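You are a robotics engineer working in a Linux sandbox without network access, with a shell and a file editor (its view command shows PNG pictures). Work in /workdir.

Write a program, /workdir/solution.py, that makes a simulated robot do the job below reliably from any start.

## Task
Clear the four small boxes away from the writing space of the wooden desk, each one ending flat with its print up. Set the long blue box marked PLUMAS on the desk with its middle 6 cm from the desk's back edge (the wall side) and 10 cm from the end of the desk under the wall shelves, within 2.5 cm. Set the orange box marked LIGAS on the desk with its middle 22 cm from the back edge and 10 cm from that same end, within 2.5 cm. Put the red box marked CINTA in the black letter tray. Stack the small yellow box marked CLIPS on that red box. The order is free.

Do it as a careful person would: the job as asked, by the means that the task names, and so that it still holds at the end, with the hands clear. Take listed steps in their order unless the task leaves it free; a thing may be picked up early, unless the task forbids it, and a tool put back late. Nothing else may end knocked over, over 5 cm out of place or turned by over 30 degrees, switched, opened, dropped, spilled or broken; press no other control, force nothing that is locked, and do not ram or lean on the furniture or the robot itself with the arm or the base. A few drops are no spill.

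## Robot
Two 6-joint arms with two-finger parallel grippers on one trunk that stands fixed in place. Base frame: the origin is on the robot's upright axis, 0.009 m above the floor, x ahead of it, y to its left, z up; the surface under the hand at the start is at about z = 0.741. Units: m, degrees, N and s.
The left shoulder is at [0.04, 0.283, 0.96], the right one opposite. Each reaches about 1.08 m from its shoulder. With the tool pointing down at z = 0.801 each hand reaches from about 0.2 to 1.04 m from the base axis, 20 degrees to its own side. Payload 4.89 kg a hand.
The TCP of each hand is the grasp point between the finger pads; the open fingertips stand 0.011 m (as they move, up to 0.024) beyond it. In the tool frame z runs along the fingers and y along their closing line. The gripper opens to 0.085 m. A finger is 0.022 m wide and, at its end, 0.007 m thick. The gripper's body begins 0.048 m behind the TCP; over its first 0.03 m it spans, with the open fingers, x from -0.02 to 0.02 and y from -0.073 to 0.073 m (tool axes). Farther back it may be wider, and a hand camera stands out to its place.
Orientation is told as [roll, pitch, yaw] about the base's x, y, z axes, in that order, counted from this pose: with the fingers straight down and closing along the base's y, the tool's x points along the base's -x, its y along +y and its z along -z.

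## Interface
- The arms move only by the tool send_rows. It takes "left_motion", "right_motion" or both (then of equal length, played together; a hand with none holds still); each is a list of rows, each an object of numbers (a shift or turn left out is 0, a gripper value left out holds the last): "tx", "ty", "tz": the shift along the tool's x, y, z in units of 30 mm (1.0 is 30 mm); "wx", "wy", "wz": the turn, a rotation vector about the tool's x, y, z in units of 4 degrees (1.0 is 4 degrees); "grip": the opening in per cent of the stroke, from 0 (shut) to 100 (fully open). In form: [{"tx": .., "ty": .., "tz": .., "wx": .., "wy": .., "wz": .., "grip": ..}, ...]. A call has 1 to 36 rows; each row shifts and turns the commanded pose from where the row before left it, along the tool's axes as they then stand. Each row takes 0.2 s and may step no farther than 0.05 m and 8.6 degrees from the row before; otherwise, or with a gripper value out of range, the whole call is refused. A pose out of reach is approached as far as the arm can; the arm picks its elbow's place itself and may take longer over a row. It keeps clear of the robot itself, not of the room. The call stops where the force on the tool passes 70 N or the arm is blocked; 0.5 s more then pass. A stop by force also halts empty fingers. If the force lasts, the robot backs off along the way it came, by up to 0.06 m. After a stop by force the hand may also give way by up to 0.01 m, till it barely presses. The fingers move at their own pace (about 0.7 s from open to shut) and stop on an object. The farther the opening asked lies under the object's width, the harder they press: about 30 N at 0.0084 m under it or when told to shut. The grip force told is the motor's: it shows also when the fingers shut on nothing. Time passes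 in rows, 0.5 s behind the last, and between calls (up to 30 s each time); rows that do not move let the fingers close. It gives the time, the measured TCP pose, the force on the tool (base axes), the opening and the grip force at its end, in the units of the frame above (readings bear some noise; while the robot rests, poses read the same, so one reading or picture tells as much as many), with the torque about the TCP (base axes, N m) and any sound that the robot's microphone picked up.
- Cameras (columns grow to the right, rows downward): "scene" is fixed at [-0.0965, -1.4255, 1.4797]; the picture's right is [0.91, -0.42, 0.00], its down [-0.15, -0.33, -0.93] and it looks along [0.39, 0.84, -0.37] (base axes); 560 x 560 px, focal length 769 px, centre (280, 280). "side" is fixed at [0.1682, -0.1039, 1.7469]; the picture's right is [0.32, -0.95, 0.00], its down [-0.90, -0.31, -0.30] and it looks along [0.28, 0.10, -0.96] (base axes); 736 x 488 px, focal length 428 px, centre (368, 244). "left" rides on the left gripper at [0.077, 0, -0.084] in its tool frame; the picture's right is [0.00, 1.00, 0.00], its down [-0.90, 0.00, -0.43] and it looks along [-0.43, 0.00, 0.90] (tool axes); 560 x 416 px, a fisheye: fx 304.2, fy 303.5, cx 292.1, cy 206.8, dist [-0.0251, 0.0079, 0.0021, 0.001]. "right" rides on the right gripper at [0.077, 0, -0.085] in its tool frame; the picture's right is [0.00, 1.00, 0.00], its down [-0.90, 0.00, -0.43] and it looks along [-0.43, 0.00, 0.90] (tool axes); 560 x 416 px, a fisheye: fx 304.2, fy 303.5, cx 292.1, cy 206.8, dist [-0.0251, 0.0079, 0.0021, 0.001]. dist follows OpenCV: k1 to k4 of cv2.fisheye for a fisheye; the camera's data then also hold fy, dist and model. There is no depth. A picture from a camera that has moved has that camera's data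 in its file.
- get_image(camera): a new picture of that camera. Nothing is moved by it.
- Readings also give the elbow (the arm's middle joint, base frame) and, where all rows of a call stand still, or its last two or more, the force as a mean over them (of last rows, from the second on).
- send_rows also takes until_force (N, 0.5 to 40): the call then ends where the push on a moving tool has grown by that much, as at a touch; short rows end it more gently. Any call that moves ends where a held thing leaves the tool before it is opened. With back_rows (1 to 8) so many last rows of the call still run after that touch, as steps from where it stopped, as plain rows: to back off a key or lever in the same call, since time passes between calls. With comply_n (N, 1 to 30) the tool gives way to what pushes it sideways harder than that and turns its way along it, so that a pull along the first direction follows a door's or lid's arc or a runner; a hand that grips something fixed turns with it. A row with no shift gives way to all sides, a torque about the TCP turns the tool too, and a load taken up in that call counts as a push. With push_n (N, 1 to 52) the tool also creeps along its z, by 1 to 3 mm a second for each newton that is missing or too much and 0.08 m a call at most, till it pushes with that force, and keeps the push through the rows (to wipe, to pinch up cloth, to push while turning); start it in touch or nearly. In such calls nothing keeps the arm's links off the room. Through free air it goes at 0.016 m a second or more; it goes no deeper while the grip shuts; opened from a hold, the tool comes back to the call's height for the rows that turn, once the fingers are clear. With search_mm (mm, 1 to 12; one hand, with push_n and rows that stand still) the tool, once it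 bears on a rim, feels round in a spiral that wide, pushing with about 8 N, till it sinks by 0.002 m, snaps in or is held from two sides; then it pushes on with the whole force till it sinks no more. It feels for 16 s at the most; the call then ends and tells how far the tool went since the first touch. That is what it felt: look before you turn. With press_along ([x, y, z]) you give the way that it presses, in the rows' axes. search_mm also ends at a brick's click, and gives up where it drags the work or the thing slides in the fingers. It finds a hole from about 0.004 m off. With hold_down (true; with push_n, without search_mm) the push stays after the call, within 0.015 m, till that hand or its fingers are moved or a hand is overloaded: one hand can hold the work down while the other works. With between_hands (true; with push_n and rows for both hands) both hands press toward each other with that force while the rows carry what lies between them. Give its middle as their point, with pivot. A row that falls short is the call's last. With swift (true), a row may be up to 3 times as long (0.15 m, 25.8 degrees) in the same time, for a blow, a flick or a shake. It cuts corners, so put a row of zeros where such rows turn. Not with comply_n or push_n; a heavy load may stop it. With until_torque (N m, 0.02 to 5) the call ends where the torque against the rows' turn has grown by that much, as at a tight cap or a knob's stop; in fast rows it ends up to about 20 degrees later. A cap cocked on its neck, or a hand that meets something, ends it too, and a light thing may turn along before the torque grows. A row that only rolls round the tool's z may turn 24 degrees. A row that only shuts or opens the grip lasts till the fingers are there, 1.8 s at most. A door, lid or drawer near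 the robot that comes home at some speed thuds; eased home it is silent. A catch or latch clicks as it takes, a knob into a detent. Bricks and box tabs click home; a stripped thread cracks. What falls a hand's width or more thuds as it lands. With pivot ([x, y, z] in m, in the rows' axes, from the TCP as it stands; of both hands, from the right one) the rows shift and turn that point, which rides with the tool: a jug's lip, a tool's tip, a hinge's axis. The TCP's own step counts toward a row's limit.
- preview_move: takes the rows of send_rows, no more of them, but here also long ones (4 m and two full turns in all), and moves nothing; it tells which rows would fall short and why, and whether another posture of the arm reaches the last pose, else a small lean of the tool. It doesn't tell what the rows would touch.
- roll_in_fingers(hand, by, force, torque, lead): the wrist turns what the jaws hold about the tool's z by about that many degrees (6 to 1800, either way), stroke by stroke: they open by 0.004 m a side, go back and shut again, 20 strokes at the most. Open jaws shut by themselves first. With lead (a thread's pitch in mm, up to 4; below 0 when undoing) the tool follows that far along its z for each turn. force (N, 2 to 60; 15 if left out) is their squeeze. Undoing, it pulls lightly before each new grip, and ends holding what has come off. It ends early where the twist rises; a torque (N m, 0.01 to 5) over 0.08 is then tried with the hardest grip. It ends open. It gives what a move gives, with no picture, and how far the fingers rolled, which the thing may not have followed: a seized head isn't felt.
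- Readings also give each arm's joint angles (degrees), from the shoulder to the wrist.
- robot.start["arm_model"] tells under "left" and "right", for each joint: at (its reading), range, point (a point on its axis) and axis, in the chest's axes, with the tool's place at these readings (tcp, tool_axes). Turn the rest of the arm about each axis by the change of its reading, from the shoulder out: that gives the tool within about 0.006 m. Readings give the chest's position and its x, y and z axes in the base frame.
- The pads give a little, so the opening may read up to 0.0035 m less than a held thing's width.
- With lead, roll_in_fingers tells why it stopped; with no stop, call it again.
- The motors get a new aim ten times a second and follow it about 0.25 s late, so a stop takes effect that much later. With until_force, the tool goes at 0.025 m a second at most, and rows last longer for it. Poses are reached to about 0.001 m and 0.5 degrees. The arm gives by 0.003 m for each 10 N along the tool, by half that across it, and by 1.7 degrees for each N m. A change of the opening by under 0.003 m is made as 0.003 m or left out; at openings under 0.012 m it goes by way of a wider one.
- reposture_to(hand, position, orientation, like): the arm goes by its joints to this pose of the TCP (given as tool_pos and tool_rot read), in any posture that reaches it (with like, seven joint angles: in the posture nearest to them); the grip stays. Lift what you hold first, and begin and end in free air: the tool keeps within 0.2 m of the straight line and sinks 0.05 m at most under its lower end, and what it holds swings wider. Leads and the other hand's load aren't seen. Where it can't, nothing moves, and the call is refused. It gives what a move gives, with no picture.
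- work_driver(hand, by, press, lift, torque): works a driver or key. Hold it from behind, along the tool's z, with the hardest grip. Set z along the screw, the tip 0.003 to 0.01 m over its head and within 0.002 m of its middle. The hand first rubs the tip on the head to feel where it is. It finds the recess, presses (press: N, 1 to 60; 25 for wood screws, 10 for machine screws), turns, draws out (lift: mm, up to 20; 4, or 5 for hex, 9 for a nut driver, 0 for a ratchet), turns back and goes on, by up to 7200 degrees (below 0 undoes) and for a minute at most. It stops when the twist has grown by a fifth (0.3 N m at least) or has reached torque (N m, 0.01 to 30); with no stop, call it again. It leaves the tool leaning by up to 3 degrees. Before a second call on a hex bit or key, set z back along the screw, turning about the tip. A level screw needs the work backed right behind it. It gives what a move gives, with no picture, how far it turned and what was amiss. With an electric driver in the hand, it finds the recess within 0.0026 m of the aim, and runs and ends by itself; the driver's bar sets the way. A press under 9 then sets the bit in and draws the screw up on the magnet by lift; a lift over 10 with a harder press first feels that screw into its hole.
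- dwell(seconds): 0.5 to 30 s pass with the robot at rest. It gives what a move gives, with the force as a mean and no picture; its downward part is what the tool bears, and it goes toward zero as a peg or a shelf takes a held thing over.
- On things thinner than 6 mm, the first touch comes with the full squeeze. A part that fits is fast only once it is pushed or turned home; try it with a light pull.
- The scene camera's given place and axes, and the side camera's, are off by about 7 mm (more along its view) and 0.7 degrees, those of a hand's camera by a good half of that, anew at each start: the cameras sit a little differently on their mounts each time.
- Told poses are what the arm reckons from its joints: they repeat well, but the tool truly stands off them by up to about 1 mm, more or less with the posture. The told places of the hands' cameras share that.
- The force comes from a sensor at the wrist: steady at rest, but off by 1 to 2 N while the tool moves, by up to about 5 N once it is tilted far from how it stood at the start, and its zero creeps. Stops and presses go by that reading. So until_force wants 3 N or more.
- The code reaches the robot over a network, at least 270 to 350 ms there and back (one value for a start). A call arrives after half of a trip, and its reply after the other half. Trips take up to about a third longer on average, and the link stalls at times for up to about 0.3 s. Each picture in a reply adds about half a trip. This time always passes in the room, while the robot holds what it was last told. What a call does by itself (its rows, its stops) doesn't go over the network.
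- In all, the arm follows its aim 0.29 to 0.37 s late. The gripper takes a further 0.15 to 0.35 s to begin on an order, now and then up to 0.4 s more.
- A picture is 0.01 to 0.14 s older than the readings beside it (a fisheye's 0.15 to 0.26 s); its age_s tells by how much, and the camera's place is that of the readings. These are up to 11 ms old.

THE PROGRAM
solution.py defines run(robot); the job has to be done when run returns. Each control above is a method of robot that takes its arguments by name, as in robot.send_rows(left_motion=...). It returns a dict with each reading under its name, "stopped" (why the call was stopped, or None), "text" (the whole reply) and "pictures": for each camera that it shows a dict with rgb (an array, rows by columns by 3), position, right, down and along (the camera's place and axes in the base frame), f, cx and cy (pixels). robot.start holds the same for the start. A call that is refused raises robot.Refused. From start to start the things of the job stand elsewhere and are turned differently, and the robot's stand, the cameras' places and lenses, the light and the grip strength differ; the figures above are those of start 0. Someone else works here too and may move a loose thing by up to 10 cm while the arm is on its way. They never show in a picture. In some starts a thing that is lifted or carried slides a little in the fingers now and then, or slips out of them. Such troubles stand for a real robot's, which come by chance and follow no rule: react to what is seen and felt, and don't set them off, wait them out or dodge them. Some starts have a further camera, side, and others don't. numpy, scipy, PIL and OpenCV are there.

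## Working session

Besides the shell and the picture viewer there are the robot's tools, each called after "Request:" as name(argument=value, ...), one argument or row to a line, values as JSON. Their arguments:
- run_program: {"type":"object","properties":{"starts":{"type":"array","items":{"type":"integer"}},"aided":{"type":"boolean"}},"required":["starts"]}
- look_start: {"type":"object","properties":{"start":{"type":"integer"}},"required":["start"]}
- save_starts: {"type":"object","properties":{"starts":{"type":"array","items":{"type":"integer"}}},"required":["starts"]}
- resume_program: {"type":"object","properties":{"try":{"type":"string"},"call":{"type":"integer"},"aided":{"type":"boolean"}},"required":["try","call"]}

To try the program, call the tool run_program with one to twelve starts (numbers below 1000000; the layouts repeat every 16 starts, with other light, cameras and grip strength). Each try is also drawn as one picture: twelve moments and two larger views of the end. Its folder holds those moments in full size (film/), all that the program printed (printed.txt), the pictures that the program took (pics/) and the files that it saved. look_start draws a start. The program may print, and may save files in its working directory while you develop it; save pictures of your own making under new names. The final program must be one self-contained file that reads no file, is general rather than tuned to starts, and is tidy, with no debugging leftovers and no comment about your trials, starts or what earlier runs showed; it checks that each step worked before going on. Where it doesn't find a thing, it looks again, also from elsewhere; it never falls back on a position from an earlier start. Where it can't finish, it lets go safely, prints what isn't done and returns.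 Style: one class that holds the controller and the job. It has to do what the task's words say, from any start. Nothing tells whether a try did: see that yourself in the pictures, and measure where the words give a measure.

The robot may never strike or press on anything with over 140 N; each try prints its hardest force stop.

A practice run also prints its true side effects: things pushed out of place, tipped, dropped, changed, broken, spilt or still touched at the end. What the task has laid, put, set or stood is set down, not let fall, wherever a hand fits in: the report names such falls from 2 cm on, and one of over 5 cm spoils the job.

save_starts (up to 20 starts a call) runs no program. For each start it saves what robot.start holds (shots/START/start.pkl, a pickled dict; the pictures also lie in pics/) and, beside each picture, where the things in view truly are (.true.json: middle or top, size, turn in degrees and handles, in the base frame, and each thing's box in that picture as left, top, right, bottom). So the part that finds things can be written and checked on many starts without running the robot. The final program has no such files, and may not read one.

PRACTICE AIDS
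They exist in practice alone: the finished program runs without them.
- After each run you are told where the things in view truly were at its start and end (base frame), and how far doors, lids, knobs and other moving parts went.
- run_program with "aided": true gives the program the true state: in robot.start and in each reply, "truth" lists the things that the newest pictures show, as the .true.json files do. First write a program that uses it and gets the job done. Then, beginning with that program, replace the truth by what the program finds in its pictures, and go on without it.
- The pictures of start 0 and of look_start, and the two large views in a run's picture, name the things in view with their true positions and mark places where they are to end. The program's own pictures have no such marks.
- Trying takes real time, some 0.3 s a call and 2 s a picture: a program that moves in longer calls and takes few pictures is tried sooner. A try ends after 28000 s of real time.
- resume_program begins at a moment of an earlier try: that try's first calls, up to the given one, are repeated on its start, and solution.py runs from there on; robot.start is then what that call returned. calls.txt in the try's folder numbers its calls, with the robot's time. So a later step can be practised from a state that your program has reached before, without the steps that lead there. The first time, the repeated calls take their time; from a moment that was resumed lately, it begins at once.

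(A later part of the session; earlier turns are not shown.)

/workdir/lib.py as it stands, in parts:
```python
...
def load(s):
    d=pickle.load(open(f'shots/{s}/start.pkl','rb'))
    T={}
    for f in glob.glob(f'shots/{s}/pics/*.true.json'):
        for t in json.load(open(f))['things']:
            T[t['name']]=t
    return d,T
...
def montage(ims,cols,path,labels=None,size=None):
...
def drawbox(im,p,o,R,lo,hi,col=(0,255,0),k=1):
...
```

```bash
cd /workdir && cat src/d_plan.py src/e_job.py src/x_aided.py src/y_log.py; cat lib.py ev.py
```

```text
    # ---------------------------------------------------------------- planning

    @staticmethod
    def line(*poses, step=0.012):
        """Closely spaced poses on the straight pieces through the given ones."""
        path = [poses[0][None]]
        for start, end in zip(poses, poses[1:]):
            length = max(np.linalg.norm((end - start)[:3]), 0.1 * np.linalg.norm((end - start)[3:]))
            path.append(np.linspace(start, end, int(length / step) + 2)[1:])
        return np.concatenate(path)

    @staticmethod
    def raised(poses, height):
        return poses + np.multiply.outer(height, [0, 0, 1, 0, 0, 0])

    def backed(self, poses, height):
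        """Poses drawn back along the fingers until they are that much higher."""
        along = self.tool_axes(poses)[..., 2]
        return np.concatenate([poses[..., :3] + along * height / along[..., 2:], poses[..., 3:]], -1)

    @staticmethod
    def length(*poses):
        steps = np.diff(poses, axis=0)
        return np.linalg.norm(steps * [1, 1, 1, 0.1, 0.1, 0.05], axis=1).sum()

    def desk_grid(self, step):
        spots = product(np.arange(-0.6, 0, step), np.arange(-0.04, 0.75, step), [0])
        return self.out_of(self.desk, list(spots))

    def safest(self, hand, routes, opening, **scene):
        """The best of (cost, path) pairs, given cheapest first, once their risk is added."""
        best = None
        for cost, path in routes:
            if best and cost >= best.cost - 0.1:
                break
            if np.isinf(self.risk(hand, path[:0:-5], opening, **scene)).any():
                continue
            risks = self.risk(hand, path, opening, **scene)
            risks = risks[min(np.argmax(np.isfinite(risks)), 3):]
            cost += 0.1 * (risks.max() - min(max(risks[0], risks[-1]), 10))
            if cost < (best.cost if best else np.inf):
                best = Record(cost=cost, path=path)
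        return best

    def free_route(self, hand, start, end, opening, other_at=None):
        """A path for the empty hand, kept high where there is room; None if there is none."""
        clear = self.desk.origin[2] + 0.13
        detours = []
        for height in (clear, max(clear, start[2], end[2])):
            over_start = self.raised(start, max(height - start[2], 0))
            over_end = self.raised(end, max(height - end[2], 0))
            detours += [(0, [over_start, over_end]), (0.2, [over_end]), (0.2, [over_start])]
        over_start, over_end = detours[0][1]
        for spot, like in product(self.desk_grid(0.11), (start, end)):
            via = np.r_[spot[:2], like[2:]]
            over_via = self.raised(via, max(clear - via[2], 0))
            detours += [(0.1, [over_start, over_via, over_end]),
                        (0.2, [via, over_via, over_end] if like is start
                         else [over_start, over_via, via])]
        detours.append((0.4, [(start + end) / 2]))
        risks = iter(self.risk(hand, np.concatenate([vias for _, vias in detours]), opening,
                               other_at=other_at))
        ranked = sorted(((cost + self.length(start, *vias, end), vias) for cost, vias in detours
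                         if np.isfinite([next(risks) for _ in vias]).all()), key=lambda r: r[0])
        routes = ((cost, self.line(start, *vias, end)) for cost, vias in ranked)
        return self.safest(hand, routes, opening, other_at=other_at)

    def outline(self, hold):
        """Points along the edges of a held box, in the tool's frame."""
        size = SIZES[hold.name]
        grid = np.array(list(product(*(np.linspace(-1, 1, int(s / 0.02) + 2) for s in size[:2]),
                                     (-1, 1))))
        return self.out_of(hold, grid[np.abs(grid[:, :2]).max(axis=1) == 1] * size / 2)

    def carry_route(self, hold, start, end, other_at=None):
        """A path that keeps a held box low over the desk and lifts it only over obstacles."""
        tips = self.fingers(hold.width)[:, [0, 1, 4]].reshape(-1, 3)
        shape = np.concatenate([self.outline(hold), tips])
        blocks = self.loose_blocks(but=hold.name)
        foot = self.desk.origin[2]

        def over_obstacles(vias, step):
            path = self.line(start, *vias, end, step=step)
            points = self.with_tool(path, shape)
            moved = np.minimum(*(np.linalg.norm((points - points[k])[..., :2], axis=2).max(axis=1)
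                                 for k in (0, -1)))
            berth = np.minimum(0.3 * moved, 0.018)[:, None]
            lowest = points[..., 2].min(axis=1)
            lift, crowding = foot + CARRY_GAP - lowest, 0
            for block in blocks:
                aside, _ = self.beyond(block, points)
                needed = block[2] + block[6] + CARRY_GAP - points[..., 2]
                lift = np.maximum(lift, (needed - 8 * np.maximum(aside - berth, 0)).max(axis=1))
                crowding += np.maximum(1 - aside.min(axis=1) / 0.06, 0) * (block[6] > 0.01)
            middles = self.with_tool(path, hold.origin[None])[:, 0]
            toll = (1 + crowding + 100 * (lowest + lift - foot - CARRY_GAP)
                    + 200 * np.maximum(0.05 - self.edge_room(middles), 0))
            strides = np.linalg.norm(np.diff(path, axis=0) * [1, 1, 0, 0.1, 0.1, 0.1], axis=1)
            return toll[1:] @ strides, self.raised(path, lift)

        detours = [[]] + [[np.r_[spot[:2], (start + share * (end - start))[2:]]]
                          for spot in self.desk_grid(0.09) for share in (0, 0.5, 1)]
        ranked = sorted(((over_obstacles(vias, 0.02)[0], vias) for vias in detours
                         if self.length(start, *vias, end) < self.length(start, end) + 0.5),
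                        key=lambda r: r[0])
        routes = ((cost, self.line(start, *over_obstacles(vias, 0.005)[1], end))
                  for cost, vias in ranked[:40])
        return self.safest(hold.hand, routes, hold.width, but=hold.name, other_at=other_at)

    def grasps(self, hand, box, other_at):
        """The ways in which a hand can take a box, with their costs."""
        axes, size = self.stance(box)
        options = []
        for quarter, lean, shift in product(range(4), np.radians([0, 15, -15, 30, -30, 42, 54]),
                                            (0, -0.12, 0.12, -0.24, 0.24)):
            length, width = size[quarter % 2], size[1 - quarter % 2]
            if width > STROKE - 0.004:
                continue
            facing = axes @ self.turn(quarter * np.pi / 2)
            tool = facing @ Rotation.from_euler("y", lean).as_matrix() @ TOOL_DOWN
            gap = max(FINGERTIP_GAP, size[2] - 0.036)
            pad_height = gap + 0.011 * (np.cos(lean) + abs(np.sin(lean))) - size[2] / 2
            tcp = (box.origin + facing @ [shift * length, 0, pad_height]
                   - (self.fingertip(width) - 0.011) * tool[:, 2])
            options.append(Record(
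                hand=hand, name=box.name, width=width, opening=min(width + FINGER_PLAY, STROKE),
                origin=(box.origin - tcp) @ tool, axes=tool.T @ box.axes,
                pose=self.pose(hand, tcp, tool), height=size[2],
                cost=4 * lean ** 2 + 60 * abs(shift) * length + 20 * (width - size[:2].min())
                + 8 * (width + FINGER_PLAY > STROKE + 0.001)))
        for grasp in options:
            grasp.hover = self.backed(grasp.pose, grasp.height + 0.045)
            way_in = np.linspace(grasp.hover, grasp.pose, 5)
            grasp.cost += (self.risk(hand, way_in, grasp.opening, box.name, other_at).max()
                           + 0.5 * self.length(self.here(hand), grasp.hover))
        return [grasp for grasp in options if np.isfinite(grasp.cost)]

    def placing(self, hold, origins, axes):
        """The tool poses that bring a held box to these places and axes."""
        tool = axes @ hold.axes.T
        return self.pose(hold.hand, origins - tool @ hold.origin, tool)

    def placements(self, hold, spots, other_at=None):
        """The tool pose and the cost of setting a held box down on each spot."""
        poses = self.placing(hold, spots.origins, spots.axes)
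        costs = spots.costs + 0.25 * np.abs(poses[:, 5] - hold.pose[5])
        costs[self.tool_axes(poses)[:, 2, 2] > -0.55] = np.inf
        for check in (self.backed(poses, hold.height + 0.004), poses):
            left = np.isfinite(costs)
            if left.any():
                costs[left] += self.risk(hold.hand, check[left], hold.opening, hold.name, other_at)
        return poses, costs

    def spots(self, name, feet, yaws, costs):
        """Places for a box, from the middles of its foot, without those that are not free."""
        size = SIZES[name]
        origins, axes = feet + UP * size[2] / 2, self.turn(yaws)
        rim = self.outline(Record(name=name, origin=np.zeros(3), axes=np.eye(3)))
        rim = rim[rim[:, 2] < 0] + 0.006 * UP
        points = np.r_[rim, rim * [0.5, 0.5, 1]] @ axes.transpose(0, 2, 1) + origins[:, None]
        costs = costs + 250 * np.maximum(0.003 - self.edge_room(points).min(axis=1), 0)
        for block in self.loose_blocks(but=name):
            aside, over = self.beyond(block, points)
            gap = np.where(over > 0, 1, aside).min(axis=1)
            costs = costs + np.where(gap < 0.008, np.inf, 100 * np.maximum(0.03 - gap, 0))
        free = np.isfinite(costs)
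        return Record(origins=origins[free], axes=axes[free], costs=costs[free])

    def support(self, name):
        """The frame in which a box's goal is given, and the middle of its foot there."""
        if name in DESK_GOALS:
            return self.desk, np.r_[DESK_GOALS[name], 0]
        if name == "CINTA":
            return self.tray, UP * TRAY_FLOOR
        return self.boxes.get("CINTA"), UP * SIZES["CINTA"][2] / 2

    def goal_spots(self, name):
        """The places that fulfil the job for a box; squared up and exact ones cost least."""
        frame, foot = self.support(name)
        if name in DESK_GOALS:
            shifts = [(0, 0, 0), (-0.007, 0, 2), (-0.006, -0.007, 4)]
            askew = np.radians(np.r_[-7.5, 7.5, np.arange(-165, 181, 15)])
            turns = zip(askew - np.pi / 2, 5 * np.sqrt(np.abs(askew)))
        elif name == "CINTA":
            shifts = [(x, y, 30 * np.hypot(x, y))
                      for x, y in product((0, -0.035, 0.035), (0, -0.06, 0.06))]
            turns = [(yaw, 0.3 * abs(np.sin(2 * yaw))) for yaw in np.arange(12) * np.pi / 6]
        else:
            shifts = [(0, 0, 0)]
            turns = [(yaw, 2 * abs(np.sin(2 * yaw)) + abs(np.sin(yaw)))
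                     for yaw in np.arange(24) * np.pi / 12]
        x, y, shift_cost, yaw, turn_cost = np.array([a + b for a, b in product(shifts, turns)]).T
        return self.spots(name, self.out_of(frame, foot + np.c_[x, y, 0 * x]),
                          self.heading(frame.axes) + yaw, shift_cost + turn_cost)

    def spare_spots(self, name):
        """Roomy places in the middle of the desk, for a box that can't go to its goal yet."""
        feet, yaws = map(np.array, zip(*product(self.desk_grid(0.07), np.arange(4) * np.pi / 2)))
        room = np.min([self.edge_room(feet)] + [self.beyond(block, feet)[0]
                                                for block in self.loose_blocks()], axis=0)
        goals = self.out_of(self.desk, [(*goal, 0) for goal in DESK_GOALS.values()])
        room = np.minimum(room, np.linalg.norm(feet[:, None] - goals, axis=2).min(axis=1) - 0.06)
        costs = 100 * np.maximum(0.12 - room, 0) + 5 * np.hypot(feet[:, 0] - 0.5, feet[:, 1])
        return self.spots(name, feet, self.heading(self.desk.axes) + yaws,
                          np.where(room < 0.04, np.inf, costs))

    def plan(self, name, spots, hands=HANDS):
        """The best way to bring a box to one of the spots; None if there is none."""
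        if not len(spots.costs):
            return None
        rests = {hand: self.rest_pose(self.other(hand)) for hand in hands}
        grasps = [grasp for hand in hands
                  for grasp in self.grasps(hand, self.boxes[name], rests[hand])]
        queue = [Record(cost=grasp.cost, grasp=grasp, pose=None) for grasp in grasps]
        while queue:
            queue.sort(key=lambda entry: entry.cost)
            option = queue.pop(0)
            grasp, rest = option.grasp, rests[option.grasp.hand]
            if option.pose is None:
                poses, costs = self.placements(grasp, spots, rest)
                k = np.argmin(costs)
                if np.isfinite(costs[k]):
                    queue.append(Record(cost=grasp.cost + costs[k], grasp=grasp, pose=poses[k]))
                continue
            carry = self.carry_route(grasp, grasp.pose, self.raised(option.pose, CARRY_GAP), rest)
            if carry:
                option.cost += carry.cost
                return option
            queue = [entry for entry in queue if entry.grasp.hand != grasp.hand
                     or not np.allclose(entry.grasp.axes, grasp.axes)]
        return None

    def rest_pose(self, hand):
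        """Where a hand waits: drawn in, high, and out to its own side."""
        ahead, aside = np.array(list(product((0.36, 0.3, 0.24), np.arange(-0.12, 0.25, 0.04)))).T
        poses = np.zeros((len(ahead), 6))
        poses[:, :3] = self.shoulder(hand) + np.c_[ahead, HANDS[hand] * aside, 0 * ahead + 0.08]
        mirrored = poses[0] * [1, -1, 1, 1, 1, 1]
        costs = self.risk(hand, poses, STROKE, other_at=mirrored) + 3 * aside - ahead
        return poses[np.argmin(costs)]

    # ------------------------------------------------------------------ moving

    @staticmethod
    def require(condition, trouble):
        if not condition:
            raise RuntimeError(trouble)

    def rows(self, poses):
        axes = self.tool_axes(poses)
        shifts = np.einsum("nij,ni->nj", axes[:-1], np.diff(poses[:, :3], axis=0)) / 0.03
        turns = Rotation.from_matrix(axes[:-1].transpose(0, 2, 1) @ axes[1:])
        return [dict(zip(("tx", "ty", "tz", "wx", "wy", "wz"), row))
                for row in np.c_[shifts, np.degrees(turns.as_rotvec()) / 4].tolist()]

    def send(self, hand, rows, **options):
        self.state = self.robot.send_rows(**{f"{hand}_motion": rows}, **options)
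        return not self.state["stopped"]

    def follow(self, hand, path, speed, **options):
        """Moves along a path, easing in and out; tells whether the hand got to its end."""
        path = np.r_[self.here(hand)[None], path]
        steps = np.diff(path, axis=0)
        clock = np.r_[0, np.cumsum(np.maximum(np.linalg.norm(steps[:, :3] * [1, 1, 2], axis=1) / speed,
                                              np.linalg.norm(steps[:, 3:], axis=1) / 0.6))]
        beats = np.arange(int(clock[-1] / 0.2) + 3)
        pace = np.r_[0, np.cumsum(np.minimum(np.minimum(beats, beats[::-1]) + 0.7, 2))]
        rows = self.rows(np.stack([np.interp(pace / pace[-1] * clock[-1], clock, column)
                                   for column in path.T], axis=1))
        return (all(self.send(hand, rows[k:k + 36], **options) for k in range(0, len(rows), 36))
                and self.length(self.here(hand), path[-1]) < 0.008)

    def set_opening(self, hand, opening):
        self.send(hand, [{"grip": float(np.clip(100 * opening / STROKE, 0, 100))}, {"tx": 0.0}])

    def travel(self, hand, pose):
        """Brings the empty hand to a pose."""
        if self.length(self.here(hand), pose) > 0.003:
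            route = self.free_route(hand, self.here(hand), pose, self.opening(hand))
            self.require(route, f"the {hand} hand has no free way")
            self.require(self.follow(hand, route.path, 0.2), f"the {hand} hand was held up")

    def rest(self, hand):
        self.travel(hand, self.rest_pose(hand))

    def holding(self, hold):
        return (self.state[f"{hold.hand}_grasp_force"] > 4
                and abs(self.opening(hold.hand) - hold.width) < 0.0045)

    # ----------------------------------------------------------------- the job

    def pick_up(self, grasp):
        hand, name = grasp.hand, grasp.name
        self.rest(self.other(hand))
        self.travel(hand, grasp.hover)
        self.look(hand)
        box = self.boxes[name]
        pose = self.placing(grasp, box.origin, box.axes)
        self.require(self.length(pose, grasp.pose) < 0.015, f"{name} is not where it was")
        self.set_opening(hand, grasp.opening)
        self.follow(hand, [self.backed(pose, grasp.height + 0.008)], 0.1)
        self.require(self.follow(hand, [pose], 0.05, until_force=8), f"the fingers touched something at {name}")
        self.look(hand)
        box = self.boxes[name]
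        self.require(self.length(pose, self.placing(grasp, box.origin, box.axes)) < 0.015, f"{name} is not where it was")
        self.set_opening(hand, grasp.width - SQUEEZE)
        self.require(self.holding(grasp), f"the fingers missed {name}")

    def put_down(self, hold, pose):
        hand, name = hold.hand, hold.name
        route = self.carry_route(hold, self.here(hand), self.raised(pose, CARRY_GAP))
        self.require(route, "no way")
        self.require(self.follow(hand, route.path, 0.14) and self.holding(hold), f"{name} slipped out")
        self.look(hand)
        self.follow(hand, [self.raised(pose, -0.005)], 0.025, until_force=4)
        self.set_opening(hand, hold.opening)
        self.look(hand)
        self.set_down.add(name)
        self.follow(hand, [self.backed(pose, hold.height + 0.004)], 0.1)

    def run(self):
        self.survey()
        for _ in range(MAX_ROUNDS):
            todo = [name for name in SIZES if name not in self.set_down]
            if not todo:
                break
            plans = [self.plan(name, self.goal_spots(name)) for name in todo
                     if not (name == "CLIPS" and "CINTA" in todo)]
            plan = min(filter(None, plans), key=lambda p: p.cost + 6 * (p.grasp.name == "LIGAS" and "PLUMAS" in todo))
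            print(plan.grasp.name, plan.grasp.hand, plan.cost, np.degrees(plan.pose[3:]).round())
            try:
                self.pick_up(plan.grasp)
                self.put_down(plan.grasp, plan.pose)
            except RuntimeError as trouble:
                print(trouble, self.state["stopped"])
                hand = plan.grasp.hand
                self.look(hand)
                self.set_opening(hand, plan.grasp.opening)
                self.follow(hand, [self.backed(self.here(hand), 0.02)], 0.1)
                self.rest(hand)
                self.look("side")
        for hand in HANDS:
            self.rest(hand)


def run(robot):
    DeskClearer(robot).run()


NAMES={'PLUMAS':'pen box','LIGAS':'rubber band box','CINTA':'ink ribbon box','CLIPS':'paper clip box'}
def _truth(self, reply):
    T={t['name']:t for t in reply['truth']}
    if 'clerk desk top' in T:
        t=T['clerk desk top']; axes=self.turn(np.radians(t['yaw']+90))
        self.desk=Record(origin=np.array(t['top'])+axes@[0.3275,-1.05,0],axes=axes)
    for n,k in NAMES.items():
        if k in T: self.boxes[n]=Record(name=n,origin=np.array(T[k]['centre']),axes=self.turn(np.radians(T[k]['yaw'])))
    if 'letter tray' in T:
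        t=T['letter tray']; self.tray=Record(origin=np.r_[t['centre'][:2],self.desk.origin[2]],axes=self.turn(np.radians(t['yaw'])))
def _look(self,cam): _truth(self,self.robot.get_image(camera=cam))
DeskClearer.look=_look
DeskClearer.survey=lambda self:_truth(self,self.robot.start)


class _Logged:
    def __init__(self, robot):
        self._robot=robot; self.start=robot.start; self.Refused=robot.Refused
        self.log=[('start',{},robot.start)]
    def __getattr__(self, name):
        f=getattr(self._robot,name)
        def call(**kw):
            r=f(**kw); self.log.append((name,kw,r)); return r
        return call
def run(robot):
    import pickle, time
    robot=_Logged(robot); job=DeskClearer(robot); t=time.process_time()
    try: job.run()
    finally:
        pickle.dump(robot.log,open('log.pkl','wb'))
        pickle.dump(dict(desk=job.desk,tray=job.tray,boxes=job.boxes),open('belief.pkl','wb'))
        print('cpu',round(time.process_time()-t))
import pickle, json, glob, numpy as np
def load(s):
    d=pickle.load(open(f'shots/{s}/start.pkl','rb'))
    T={}
    for f in glob.glob(f'shots/{s}/pics/*.true.json'):
        for t in json.load(open(f))['things']:
            T[t['name']]=t
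    return d,T
def desk(T):
    """corner (back/right), u = toward front from back edge, v = along the desk away from the end"""
    if 'clerk desk top' not in T: return None
    t=T['clerk desk top']; a=np.radians(t['yaw'])
    e=np.array([np.cos(a),np.sin(a)]); b=np.array([-np.sin(a),np.cos(a)])
    c=np.array(t['top'][:2])+e*t['size'][0]/2+b*t['size'][1]/2
    return c,-b,-e,t['top'][2]
def deskframe(T):
    c,u,v,z=desk(T); c=c-0.02*u-0.02*v
    R=np.eye(3); R[:2,0]=u; R[:2,1]=v
    return np.r_[c,z],R
def proj(p,X):
    X=np.asarray(X,float)-p['position']
    x,y,z=X@p['right'],X@p['down'],X@p['along']
    if p.get('model')=='fisheye':
        r=np.hypot(x,y); th=np.arctan2(r,z); k=p['dist']
        td=th*(1+k[0]*th**2+k[1]*th**4+k[2]*th**6+k[3]*th**8)
        return np.stack([p['f']*td*x/r+p['cx'],p['fy']*td*y/r+p['cy']],-1)
    return np.stack([p['f']*x/z+p['cx'],p['f']*y/z+p['cy']],-1)
def ray(p,uv):
    d=p['along']+p['right']*(uv[0]-p['cx'])/p['f']+p['down']*(uv[1]-p['cy'])/p['f']
    return d/np.linalg.norm(d)
import cv2
def montage(ims,cols,path,labels=None,size=None):
    out=[]
    size=size or ims[0].shape[1::-1]
    for i,im in enumerate(ims):
        im=cv2.resize(np.ascontiguousarray(im),size,interpolation=cv2.INTER_AREA).copy()
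        if im.ndim==2: im=np.dstack([im]*3)
        if labels: cv2.putText(im,str(labels[i]),(5,18),0,0.55,(255,0,255),2)
        out.append(im)
    while len(out)%cols: out.append(out[0]*0)
    M=np.vstack([np.hstack(out[i:i+cols]) for i in range(0,len(out),cols)])
    cv2.imwrite(path,M[...,::-1])
def drawbox(im,p,o,R,lo,hi,col=(0,255,0),k=1):
    import itertools
    B=np.array([lo,hi],float)
    for ax in range(3):
        for a,b in itertools.product((0,1),repeat=2):
            P=np.zeros((60,3)); P[:,ax]=np.linspace(lo[ax],hi[ax],60); P[:,(ax+1)%3]=B[a,(ax+1)%3]; P[:,(ax+2)%3]=B[b,(ax+2)%3]
            W=o+P@R.T; ok=(W-p['position'])@p['along']>0.03
            if ok.sum()<2: continue
            uv=(proj(p,W[ok])+0.0)*k-0.5
            cv2.polylines(im,[(uv*16).clip(-1e6,1e6).astype(np.int32)],False,col,1,cv2.LINE_AA,4)
def ray(p,uv):
    x=(uv[0]-p['cx'])/p['f']; y=(uv[1]-p['cy'])/p.get('fy',p['f'])
    if p.get('model')=='fisheye':
        td=np.hypot(x,y); th=td; k=p['dist']
        for _ in range(10): th=td/(1+k[0]*th**2+k[1]*th**4+k[2]*th**6+k[3]*th**8)
        x,y=x/td*np.tan(th),y/td*np.tan(th)
    d=p['along']+p['right']*x+p['down']*y
    return d/np.linalg.norm(d)
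NAMES={'PLUMAS':'pen box','LIGAS':'rubber band box','CINTA':'ink ribbon box','CLIPS':'paper clip box','tray':'letter tray'}
def rect(p,t,margin=0.015,res=0.001):
    a=np.radians(t['yaw']); L,W,H=t['size']
    xs=np.arange(-L/2-margin,L/2+margin,res)+res/2; ys=-(np.arange(-W/2-margin,W/2+margin,res)+res/2)
    X,Y=np.meshgrid(xs,ys)
    P=np.stack([t['centre'][0]+X*np.cos(a)-Y*np.sin(a),t['centre'][1]+X*np.sin(a)+Y*np.cos(a),0*X+t['centre'][2]+H/2],-1)
    uv=proj(p,P).astype(np.float32)
    h,w=p['rgb'].shape[:2]
    ok=(uv[...,0]>0)&(uv[...,0]<w)&(uv[...,1]>0)&(uv[...,1]<h)
    return cv2.remap(p['rgb'],uv[...,0],uv[...,1],cv2.INTER_LINEAR),ok.mean()
import sys,pickle,numpy as np
from lib import NAMES
np.set_printoptions(precision=3,suppress=True,linewidth=200)
def show(run,lo=0,hi=999,full=False):
    log=pickle.load(open(f'runs/{run}/log.pkl','rb')); last={}
    for i,(n,kw,r) in enumerate(log):
        T={t['name']:t for t in r.get('truth',[])}; ch=''
        for k,v in NAMES.items():
            if v in T:
                cur=np.r_[T[v]['centre'],T[v]['yaw'],T[v]['tilt']]
                if k in last and np.abs((cur-last[k])*[1,1,1,.001,.001]).max()>0.0025: ch+=f' {k}:{cur}'
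                last[k]=cur
        if not lo<=i<=hi: continue
        if n=='send_rows':
            h='left' if 'left_motion' in kw else 'right'
            if full or ch or r['stopped']: print(i,r['clock'],h[0],len(kw[h+'_motion']),np.array(r[h+'_tool_pos']),r[h+'_tool_rot'],'w',r[h+'_gripper_width'],r[h+'_grasp_force'],'F',r[h+'_wrist_force'],(r['stopped'] or '')[8:60],ch,[l for l in r['text'].split('\n') if 'sound' in l or 'heard' in l] or '')
        elif n=='get_image' and (ch or full): print(i,kw['camera'],ch)
if __name__=='__main__':
    show(sys.argv[1],*map(int,sys.argv[2:]))
```

```bash
cd /workdir && python -c "
from lib import *
ims=[];lab=[]
for s in range(0,6):
    d,T=load(s)
    ims.append(d['pictures']['side']['rgb']);lab.append(s)
montage(ims,2,'pics/m.png',lab)
ims=[]
for s in range(0,6):
    d,T=load(s)
    ims.append(d['pictures']['scene']['rgb'])
montage(ims,3,'pics/m2.png',lab)
ims=[]
for s in range(0,6):
    d,T=load(s)
    ims+= [d['pictures']['left']['rgb'],d['pictures']['right']['rgb']]
montage(ims,4,'pics/m3.png',None,(420,312))
d,T=load(0)
print({k:(v if k!='rgb' else v.shape) for k,v in d['pictures']['left'].items()})
print(d.keys())
"
```

```text
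{'position': array([0.5456, 0.2034, 1.0595]), 'right': array([1.0e-04, 1.0e+00, 1.8e-03]), 'down': array([ 9.026e-01, -9.000e-04,  4.306e-01]), 'along': array([ 0.4306,  0.0017, -0.9026]), 'f': 304.2, 'cx': 292.1, 'cy': 206.8, 'fy': 303.5, 'dist': array([-0.0251,  0.0079,  0.0021,  0.001 ]), 'model': 'fisheye', 'age_s': 0.197, 'rgb': (416, 560, 3)}
dict_keys(['stopped', 'text', 'clock', 'left_tool_pos', 'left_tool_rot', 'left_wrist_force', 'left_wrist_torque', 'left_gripper_width', 'left_grasp_force', 'left_joint angles', 'left_elbow', 'right_tool_pos', 'right_tool_rot', 'right_wrist_force', 'right_wrist_torque', 'right_gripper_width', 'right_grasp_force', 'right_joint angles', 'right_elbow', 'chest position', 'chest axes', 'pictures', 'arm_model'])
```

View /workdir/pics/m.png

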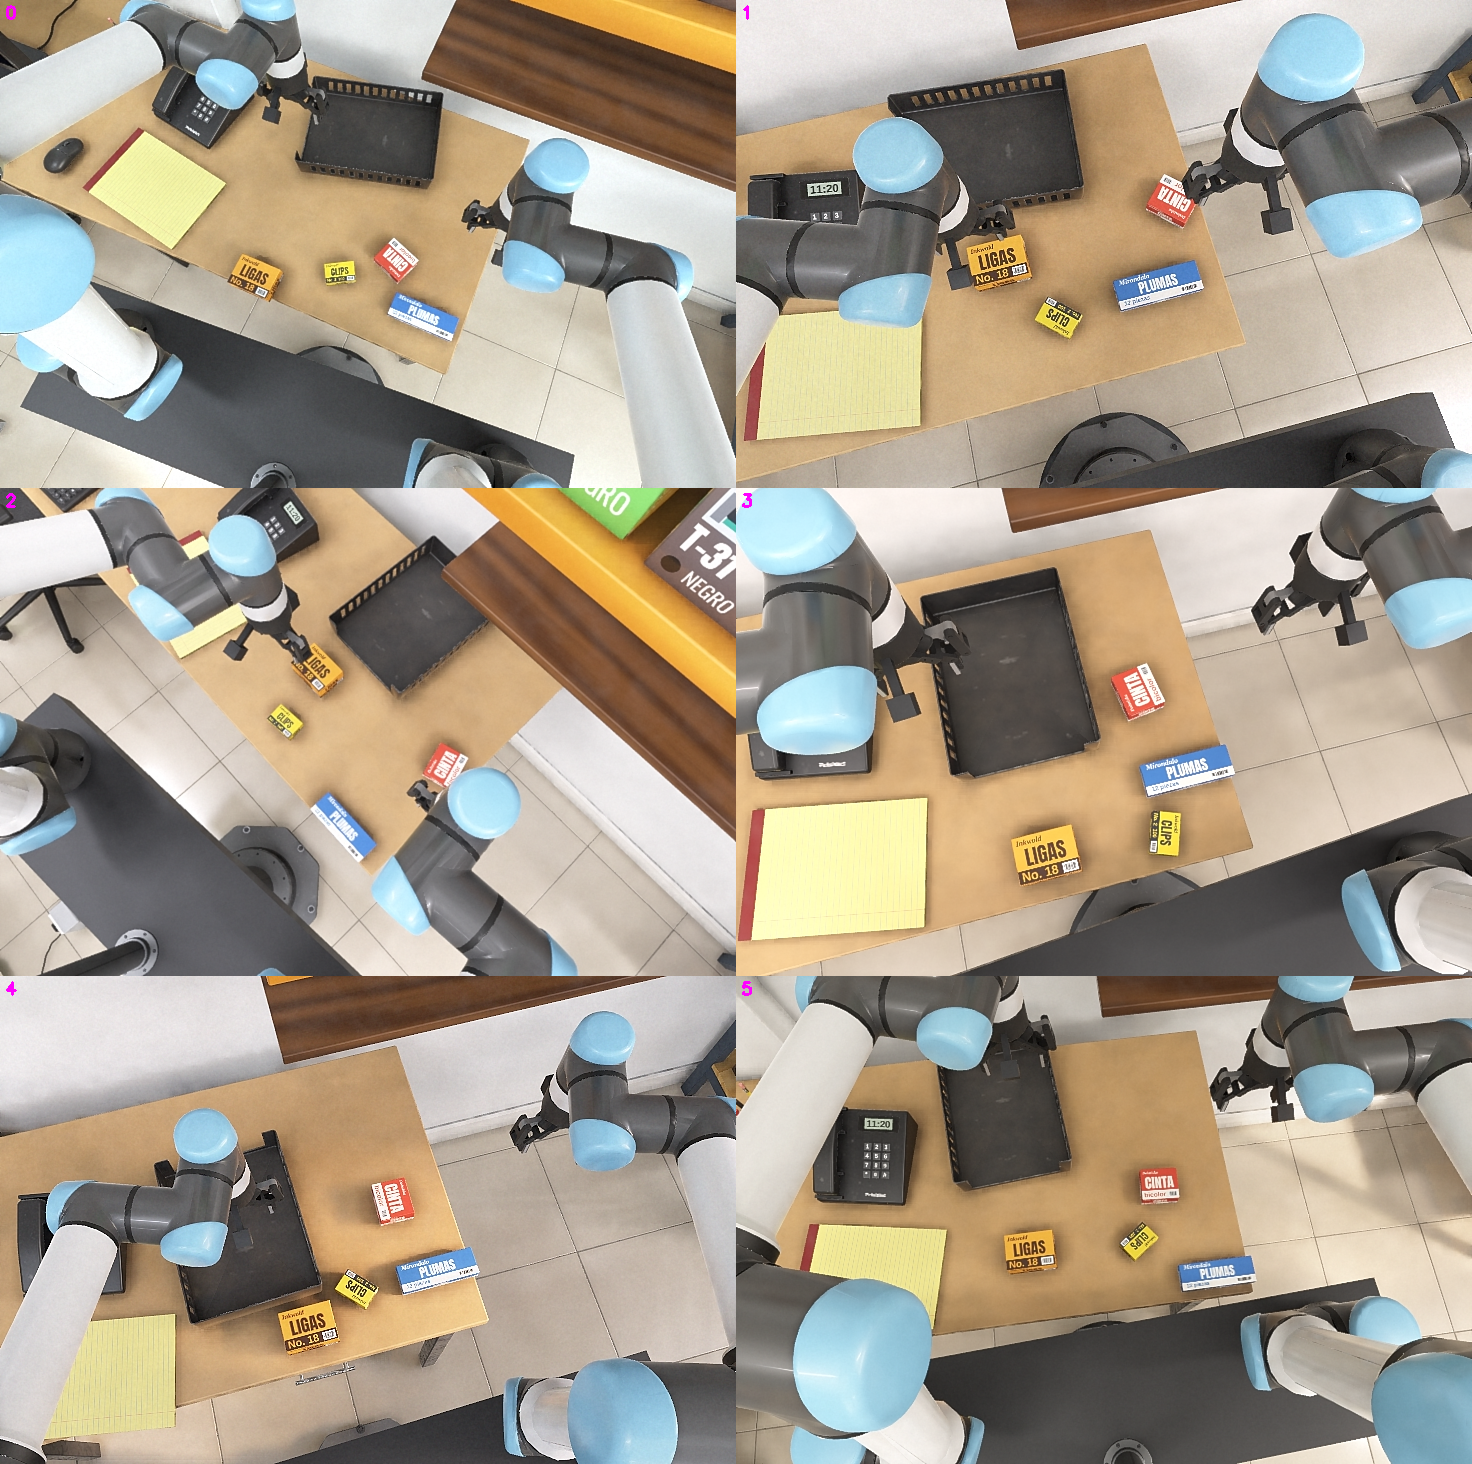

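View /workdir/pics/m2.png

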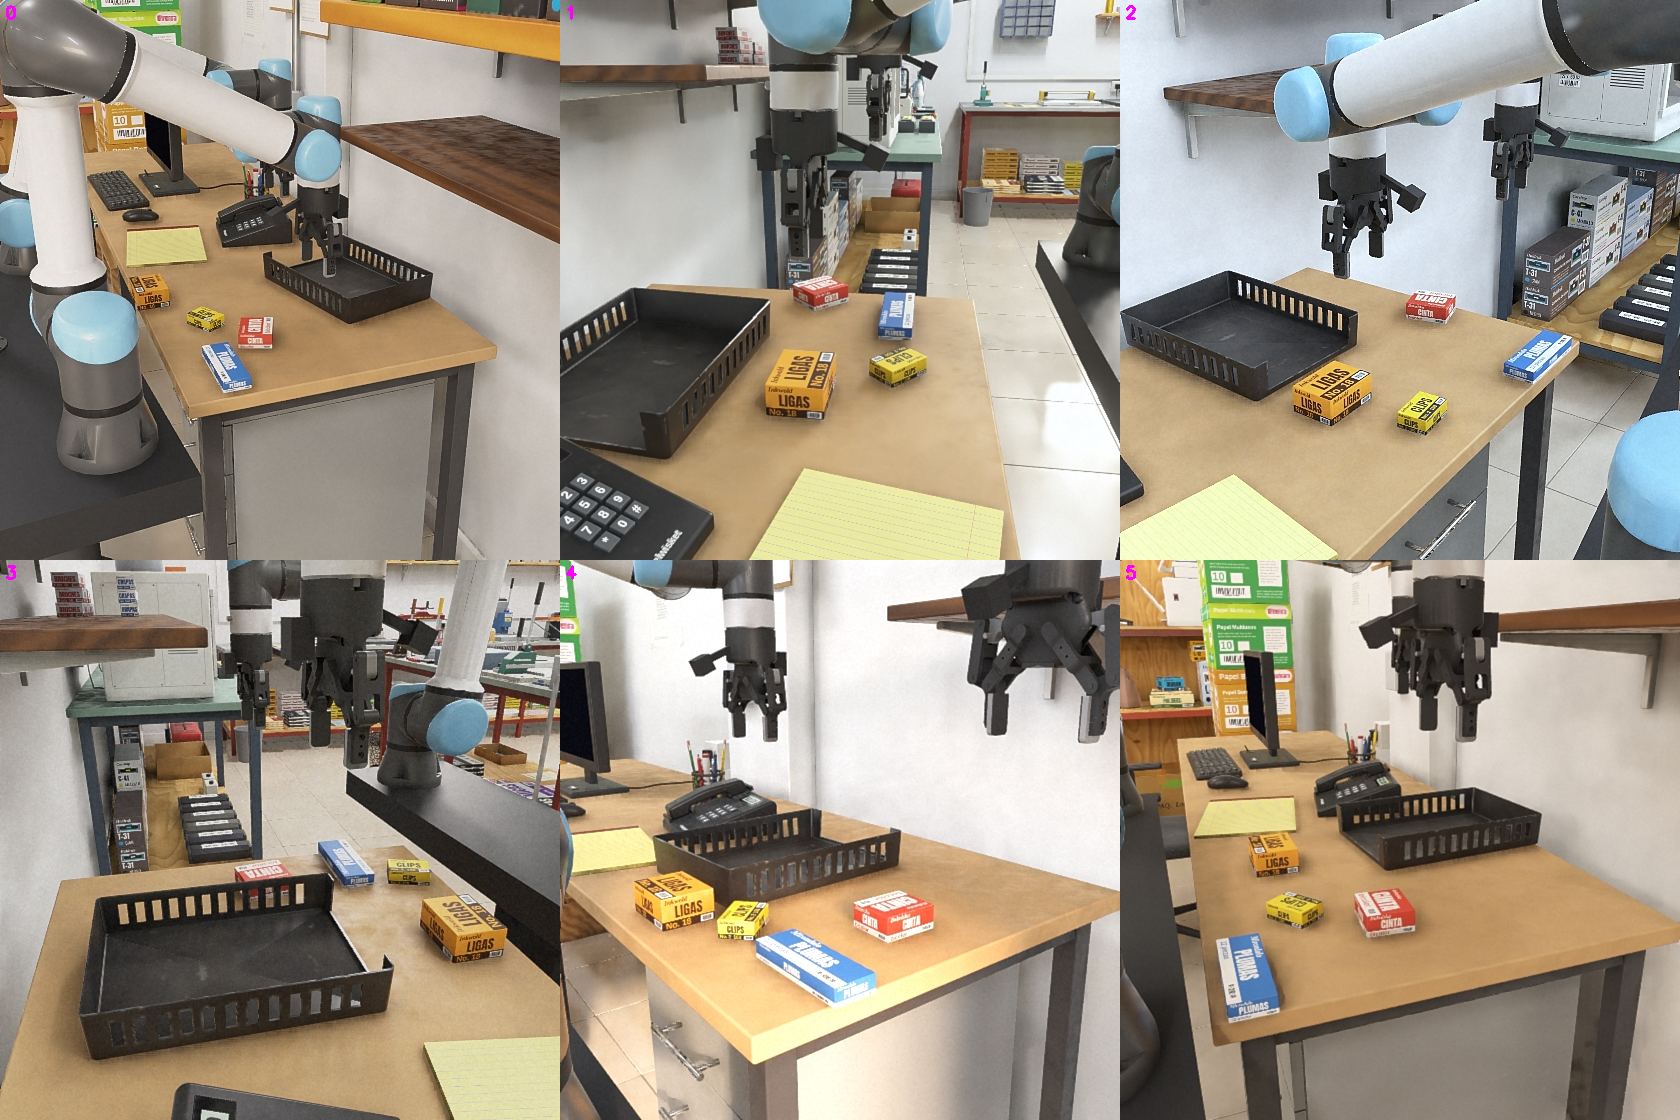

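View /workdir/pics/m3.png

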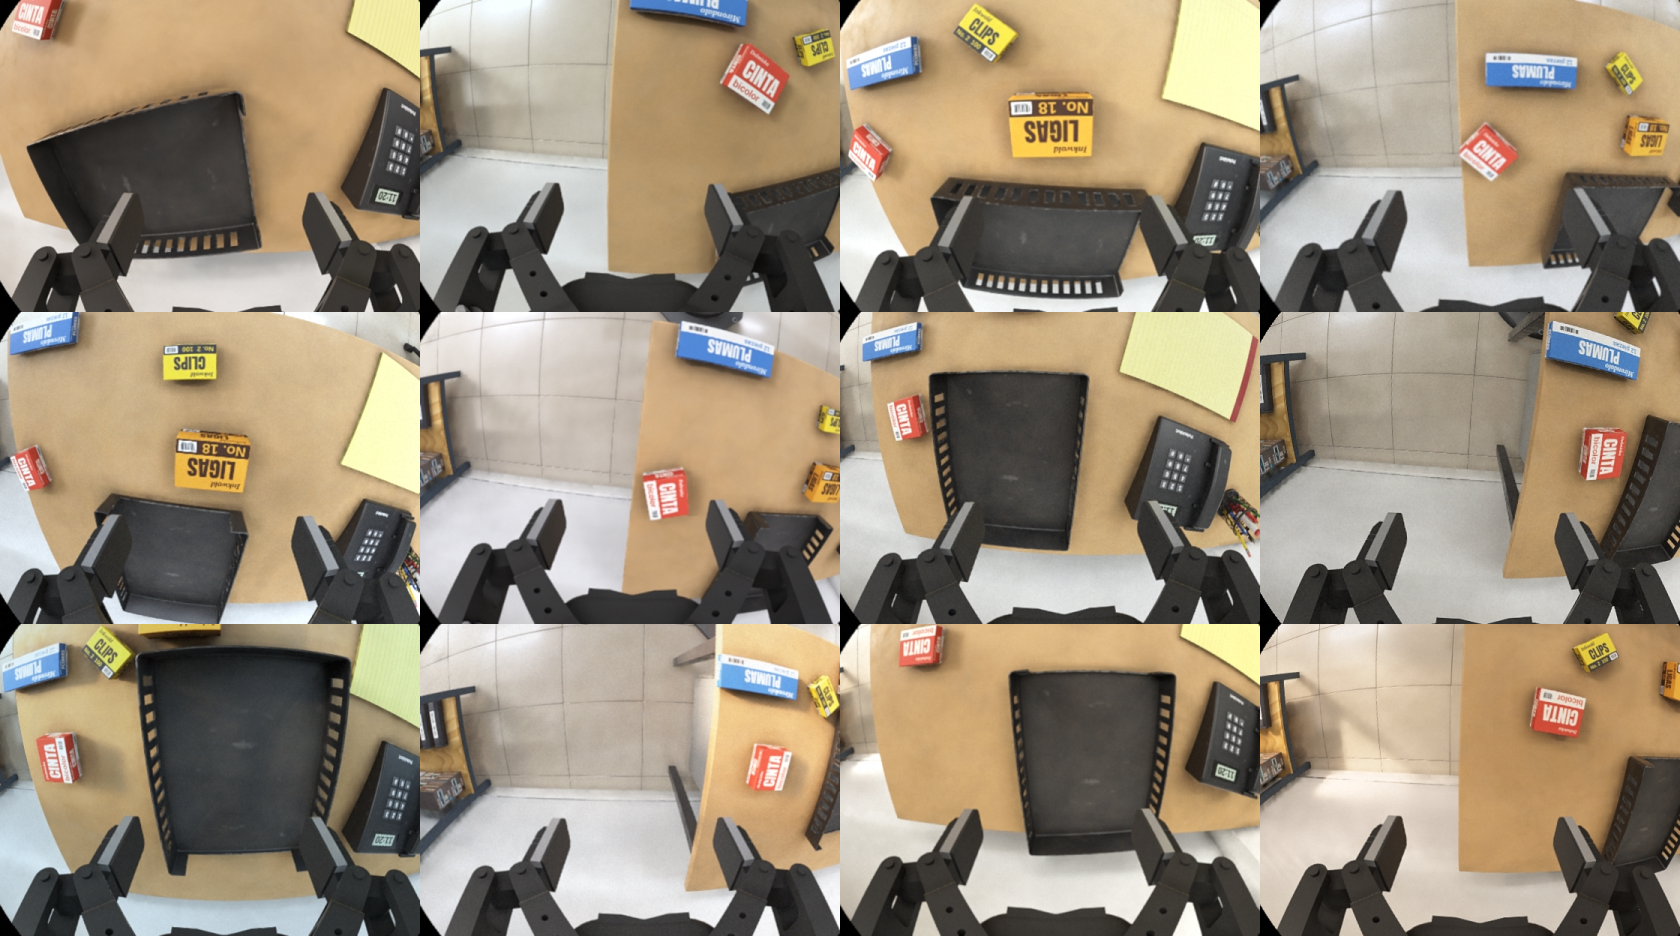

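```bash
cd /workdir && cat > t5.py <<'E'
from lib import *
from scipy.spatial.transform import Rotation as Ro
np.set_printoptions(precision=4,suppress=True,linewidth=200)
TD=np.diag([-1.,1,-1])
ims=[];lab=[]
for s in range(0,32):
    d,T=load(s)
    for h in ('left','right'):
        p=d['pictures'][h]; R=Ro.from_euler('xyz',d[h+'_tool_rot'],degrees=True).as_matrix()@TD; o=np.array(d[h+'_tool_pos'])
        if s<8 or s in(16,17): print(s,h,(p['position']-o)@R,p['along']@R,p['f'],p['cx'],p['cy'],o,d[h+'_tool_rot'])
        if s in(0,1,2,4):
            k=3
            im=cv2.resize(p['rgb'],None,fx=k,fy=k,interpolation=cv2.INTER_CUBIC)
            im=(255*(im/255.)**0.7).astype(np.uint8)
            for sg in(-1,1):
                drawbox(im,p,o,R,(-.011,min(sg*.0425,sg*.0495),.011-.0375),(.011,max(sg*.0425,sg*.0495),.011),k=k)
            ims.append(im[225*k:365*k,120*k:470*k]);lab.append((s,h))
montage(ims,2,'pics/m.png',lab,(900,360))
E
python t5.py
```

```text
0 left [ 0.0771 -0.0001 -0.0844] [-0.4306  0.0025  0.9026] 304.2 292.1 206.8 [0.6227 0.2034 0.9751] [0.0, 0.0, -0.1]
0 right [ 0.0765 -0.0002 -0.0836] [-0.4298  0.0013  0.9029] 304.2 292.1 206.8 [ 0.4981 -0.2564  0.966 ] [0.0, 0.0, 0.0]
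1 left [ 0.0771  0.     -0.0846] [-0.4289  0.0014  0.9034] 304.2 292.1 206.8 [0.5486 0.1165 0.9755] [0.0, 0.0, 0.0]
1 right [ 0.0768 -0.0002 -0.0834] [-0.4283  0.0013  0.9036] 304.2 292.1 206.8 [ 0.5007 -0.2512  1.0639] [0.0, 0.0, 0.0]
2 left [ 0.077  -0.0002 -0.0846] [-0.4306  0.      0.9026] 304.2 292.1 206.8 [0.5413 0.1435 1.0116] [0.1, 0.1, 0.0]
2 right [ 0.0741 -0.0001 -0.0776] [-0.4307  0.      0.9025] 304.2 292.1 206.8 [ 0.4823 -0.2853  1.0188] [0.0, 0.0, 0.1]
3 left [ 0.0767  0.     -0.0845] [-0.4301 -0.0015  0.9028] 304.2 292.1 206.8 [0.5197 0.209  1.0582] [0.0, 0.1, 0.0]
3 right [ 0.0771 -0.0004 -0.0835] [-0.4308 -0.0004  0.9026] 304.2 292.1 206.8 [ 0.4726 -0.3001  0.9926] [0.1, 0.1, 0.1]
4 left [ 0.0766 -0.0001 -0.0844] [-0.4299  0.      0.9029] 304.2 292.1 206.8 [0.5537 0.0885 0.9981] [0.0, 0.0, 0.0]
4 right [ 0.0768  0.     -0.0837] [-0.4302  0.0004  0.9029] 304.2 292.1 206.8 [ 0.5235 -0.4363  1.0389] [0.0, 0.1, 0.0]
5 left [ 0.0768 -0.0001 -0.0845] [-0.4305 -0.0027  0.9026] 304.2 292.1 206.8 [0.604  0.0745 1.0514] [0.0, -0.1, 0.0]
5 right [ 0.0768  0.     -0.0835] [-0.431  -0.0014  0.9024] 304.2 292.1 206.8 [ 0.4716 -0.3036  1.0425] [0.0, -0.1, 0.0]
6 left [ 0.0766 -0.0001 -0.0847] [-0.4296  0.0016  0.9031] 304.2 292.1 206.8 [0.526  0.192  1.0419] [0.0, 0.0, -0.1]
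6 right [ 0.0766 -0.0001 -0.0835] [-0.4298  0.0018  0.903 ] 304.2 292.1 206.8 [ 0.6037 -0.2665  0.986 ] [0.0, 0.0, 0.0]
7 left [ 0.0769 -0.0001 -0.0844] [-0.4313 -0.0004  0.9022] 304.2 292.1 206.8 [0.6268 0.3093 1.0362] [0.0, 0.1, 0.0]
7 right [ 0.0767 -0.0002 -0.0832] [-0.4307  0.      0.9024] 304.2 292.1 206.8 [ 0.5875 -0.2509  1.0018] [0.0, 0.0, 0.0]
16 left [ 0.0771  0.     -0.0845] [-0.4306  0.0015  0.9026] 304.2 292.1 206.8 [0.596 0.182 1.049] [0.0, -0.1, 0.1]
16 right [ 0.0766  0.     -0.0836] [-0.4321  0.0018  0.9018] 304.2 292.1 206.8 [ 0.5141 -0.2232  1.017 ] [0.0, 0.0, 0.0]
17 left [ 0.077   0.0002 -0.0845] [-0.4296 -0.0014  0.903 ] 304.2 292.1 206.8 [0.6349 0.167  1.0335] [0.0, 0.0, -0.1]
17 right [ 0.0766 -0.0002 -0.0833] [-0.4297 -0.0006  0.903 ] 304.2 292.1 206.8 [ 0.5749 -0.4343  1.0227] [0.0, 0.0, 0.0]
```

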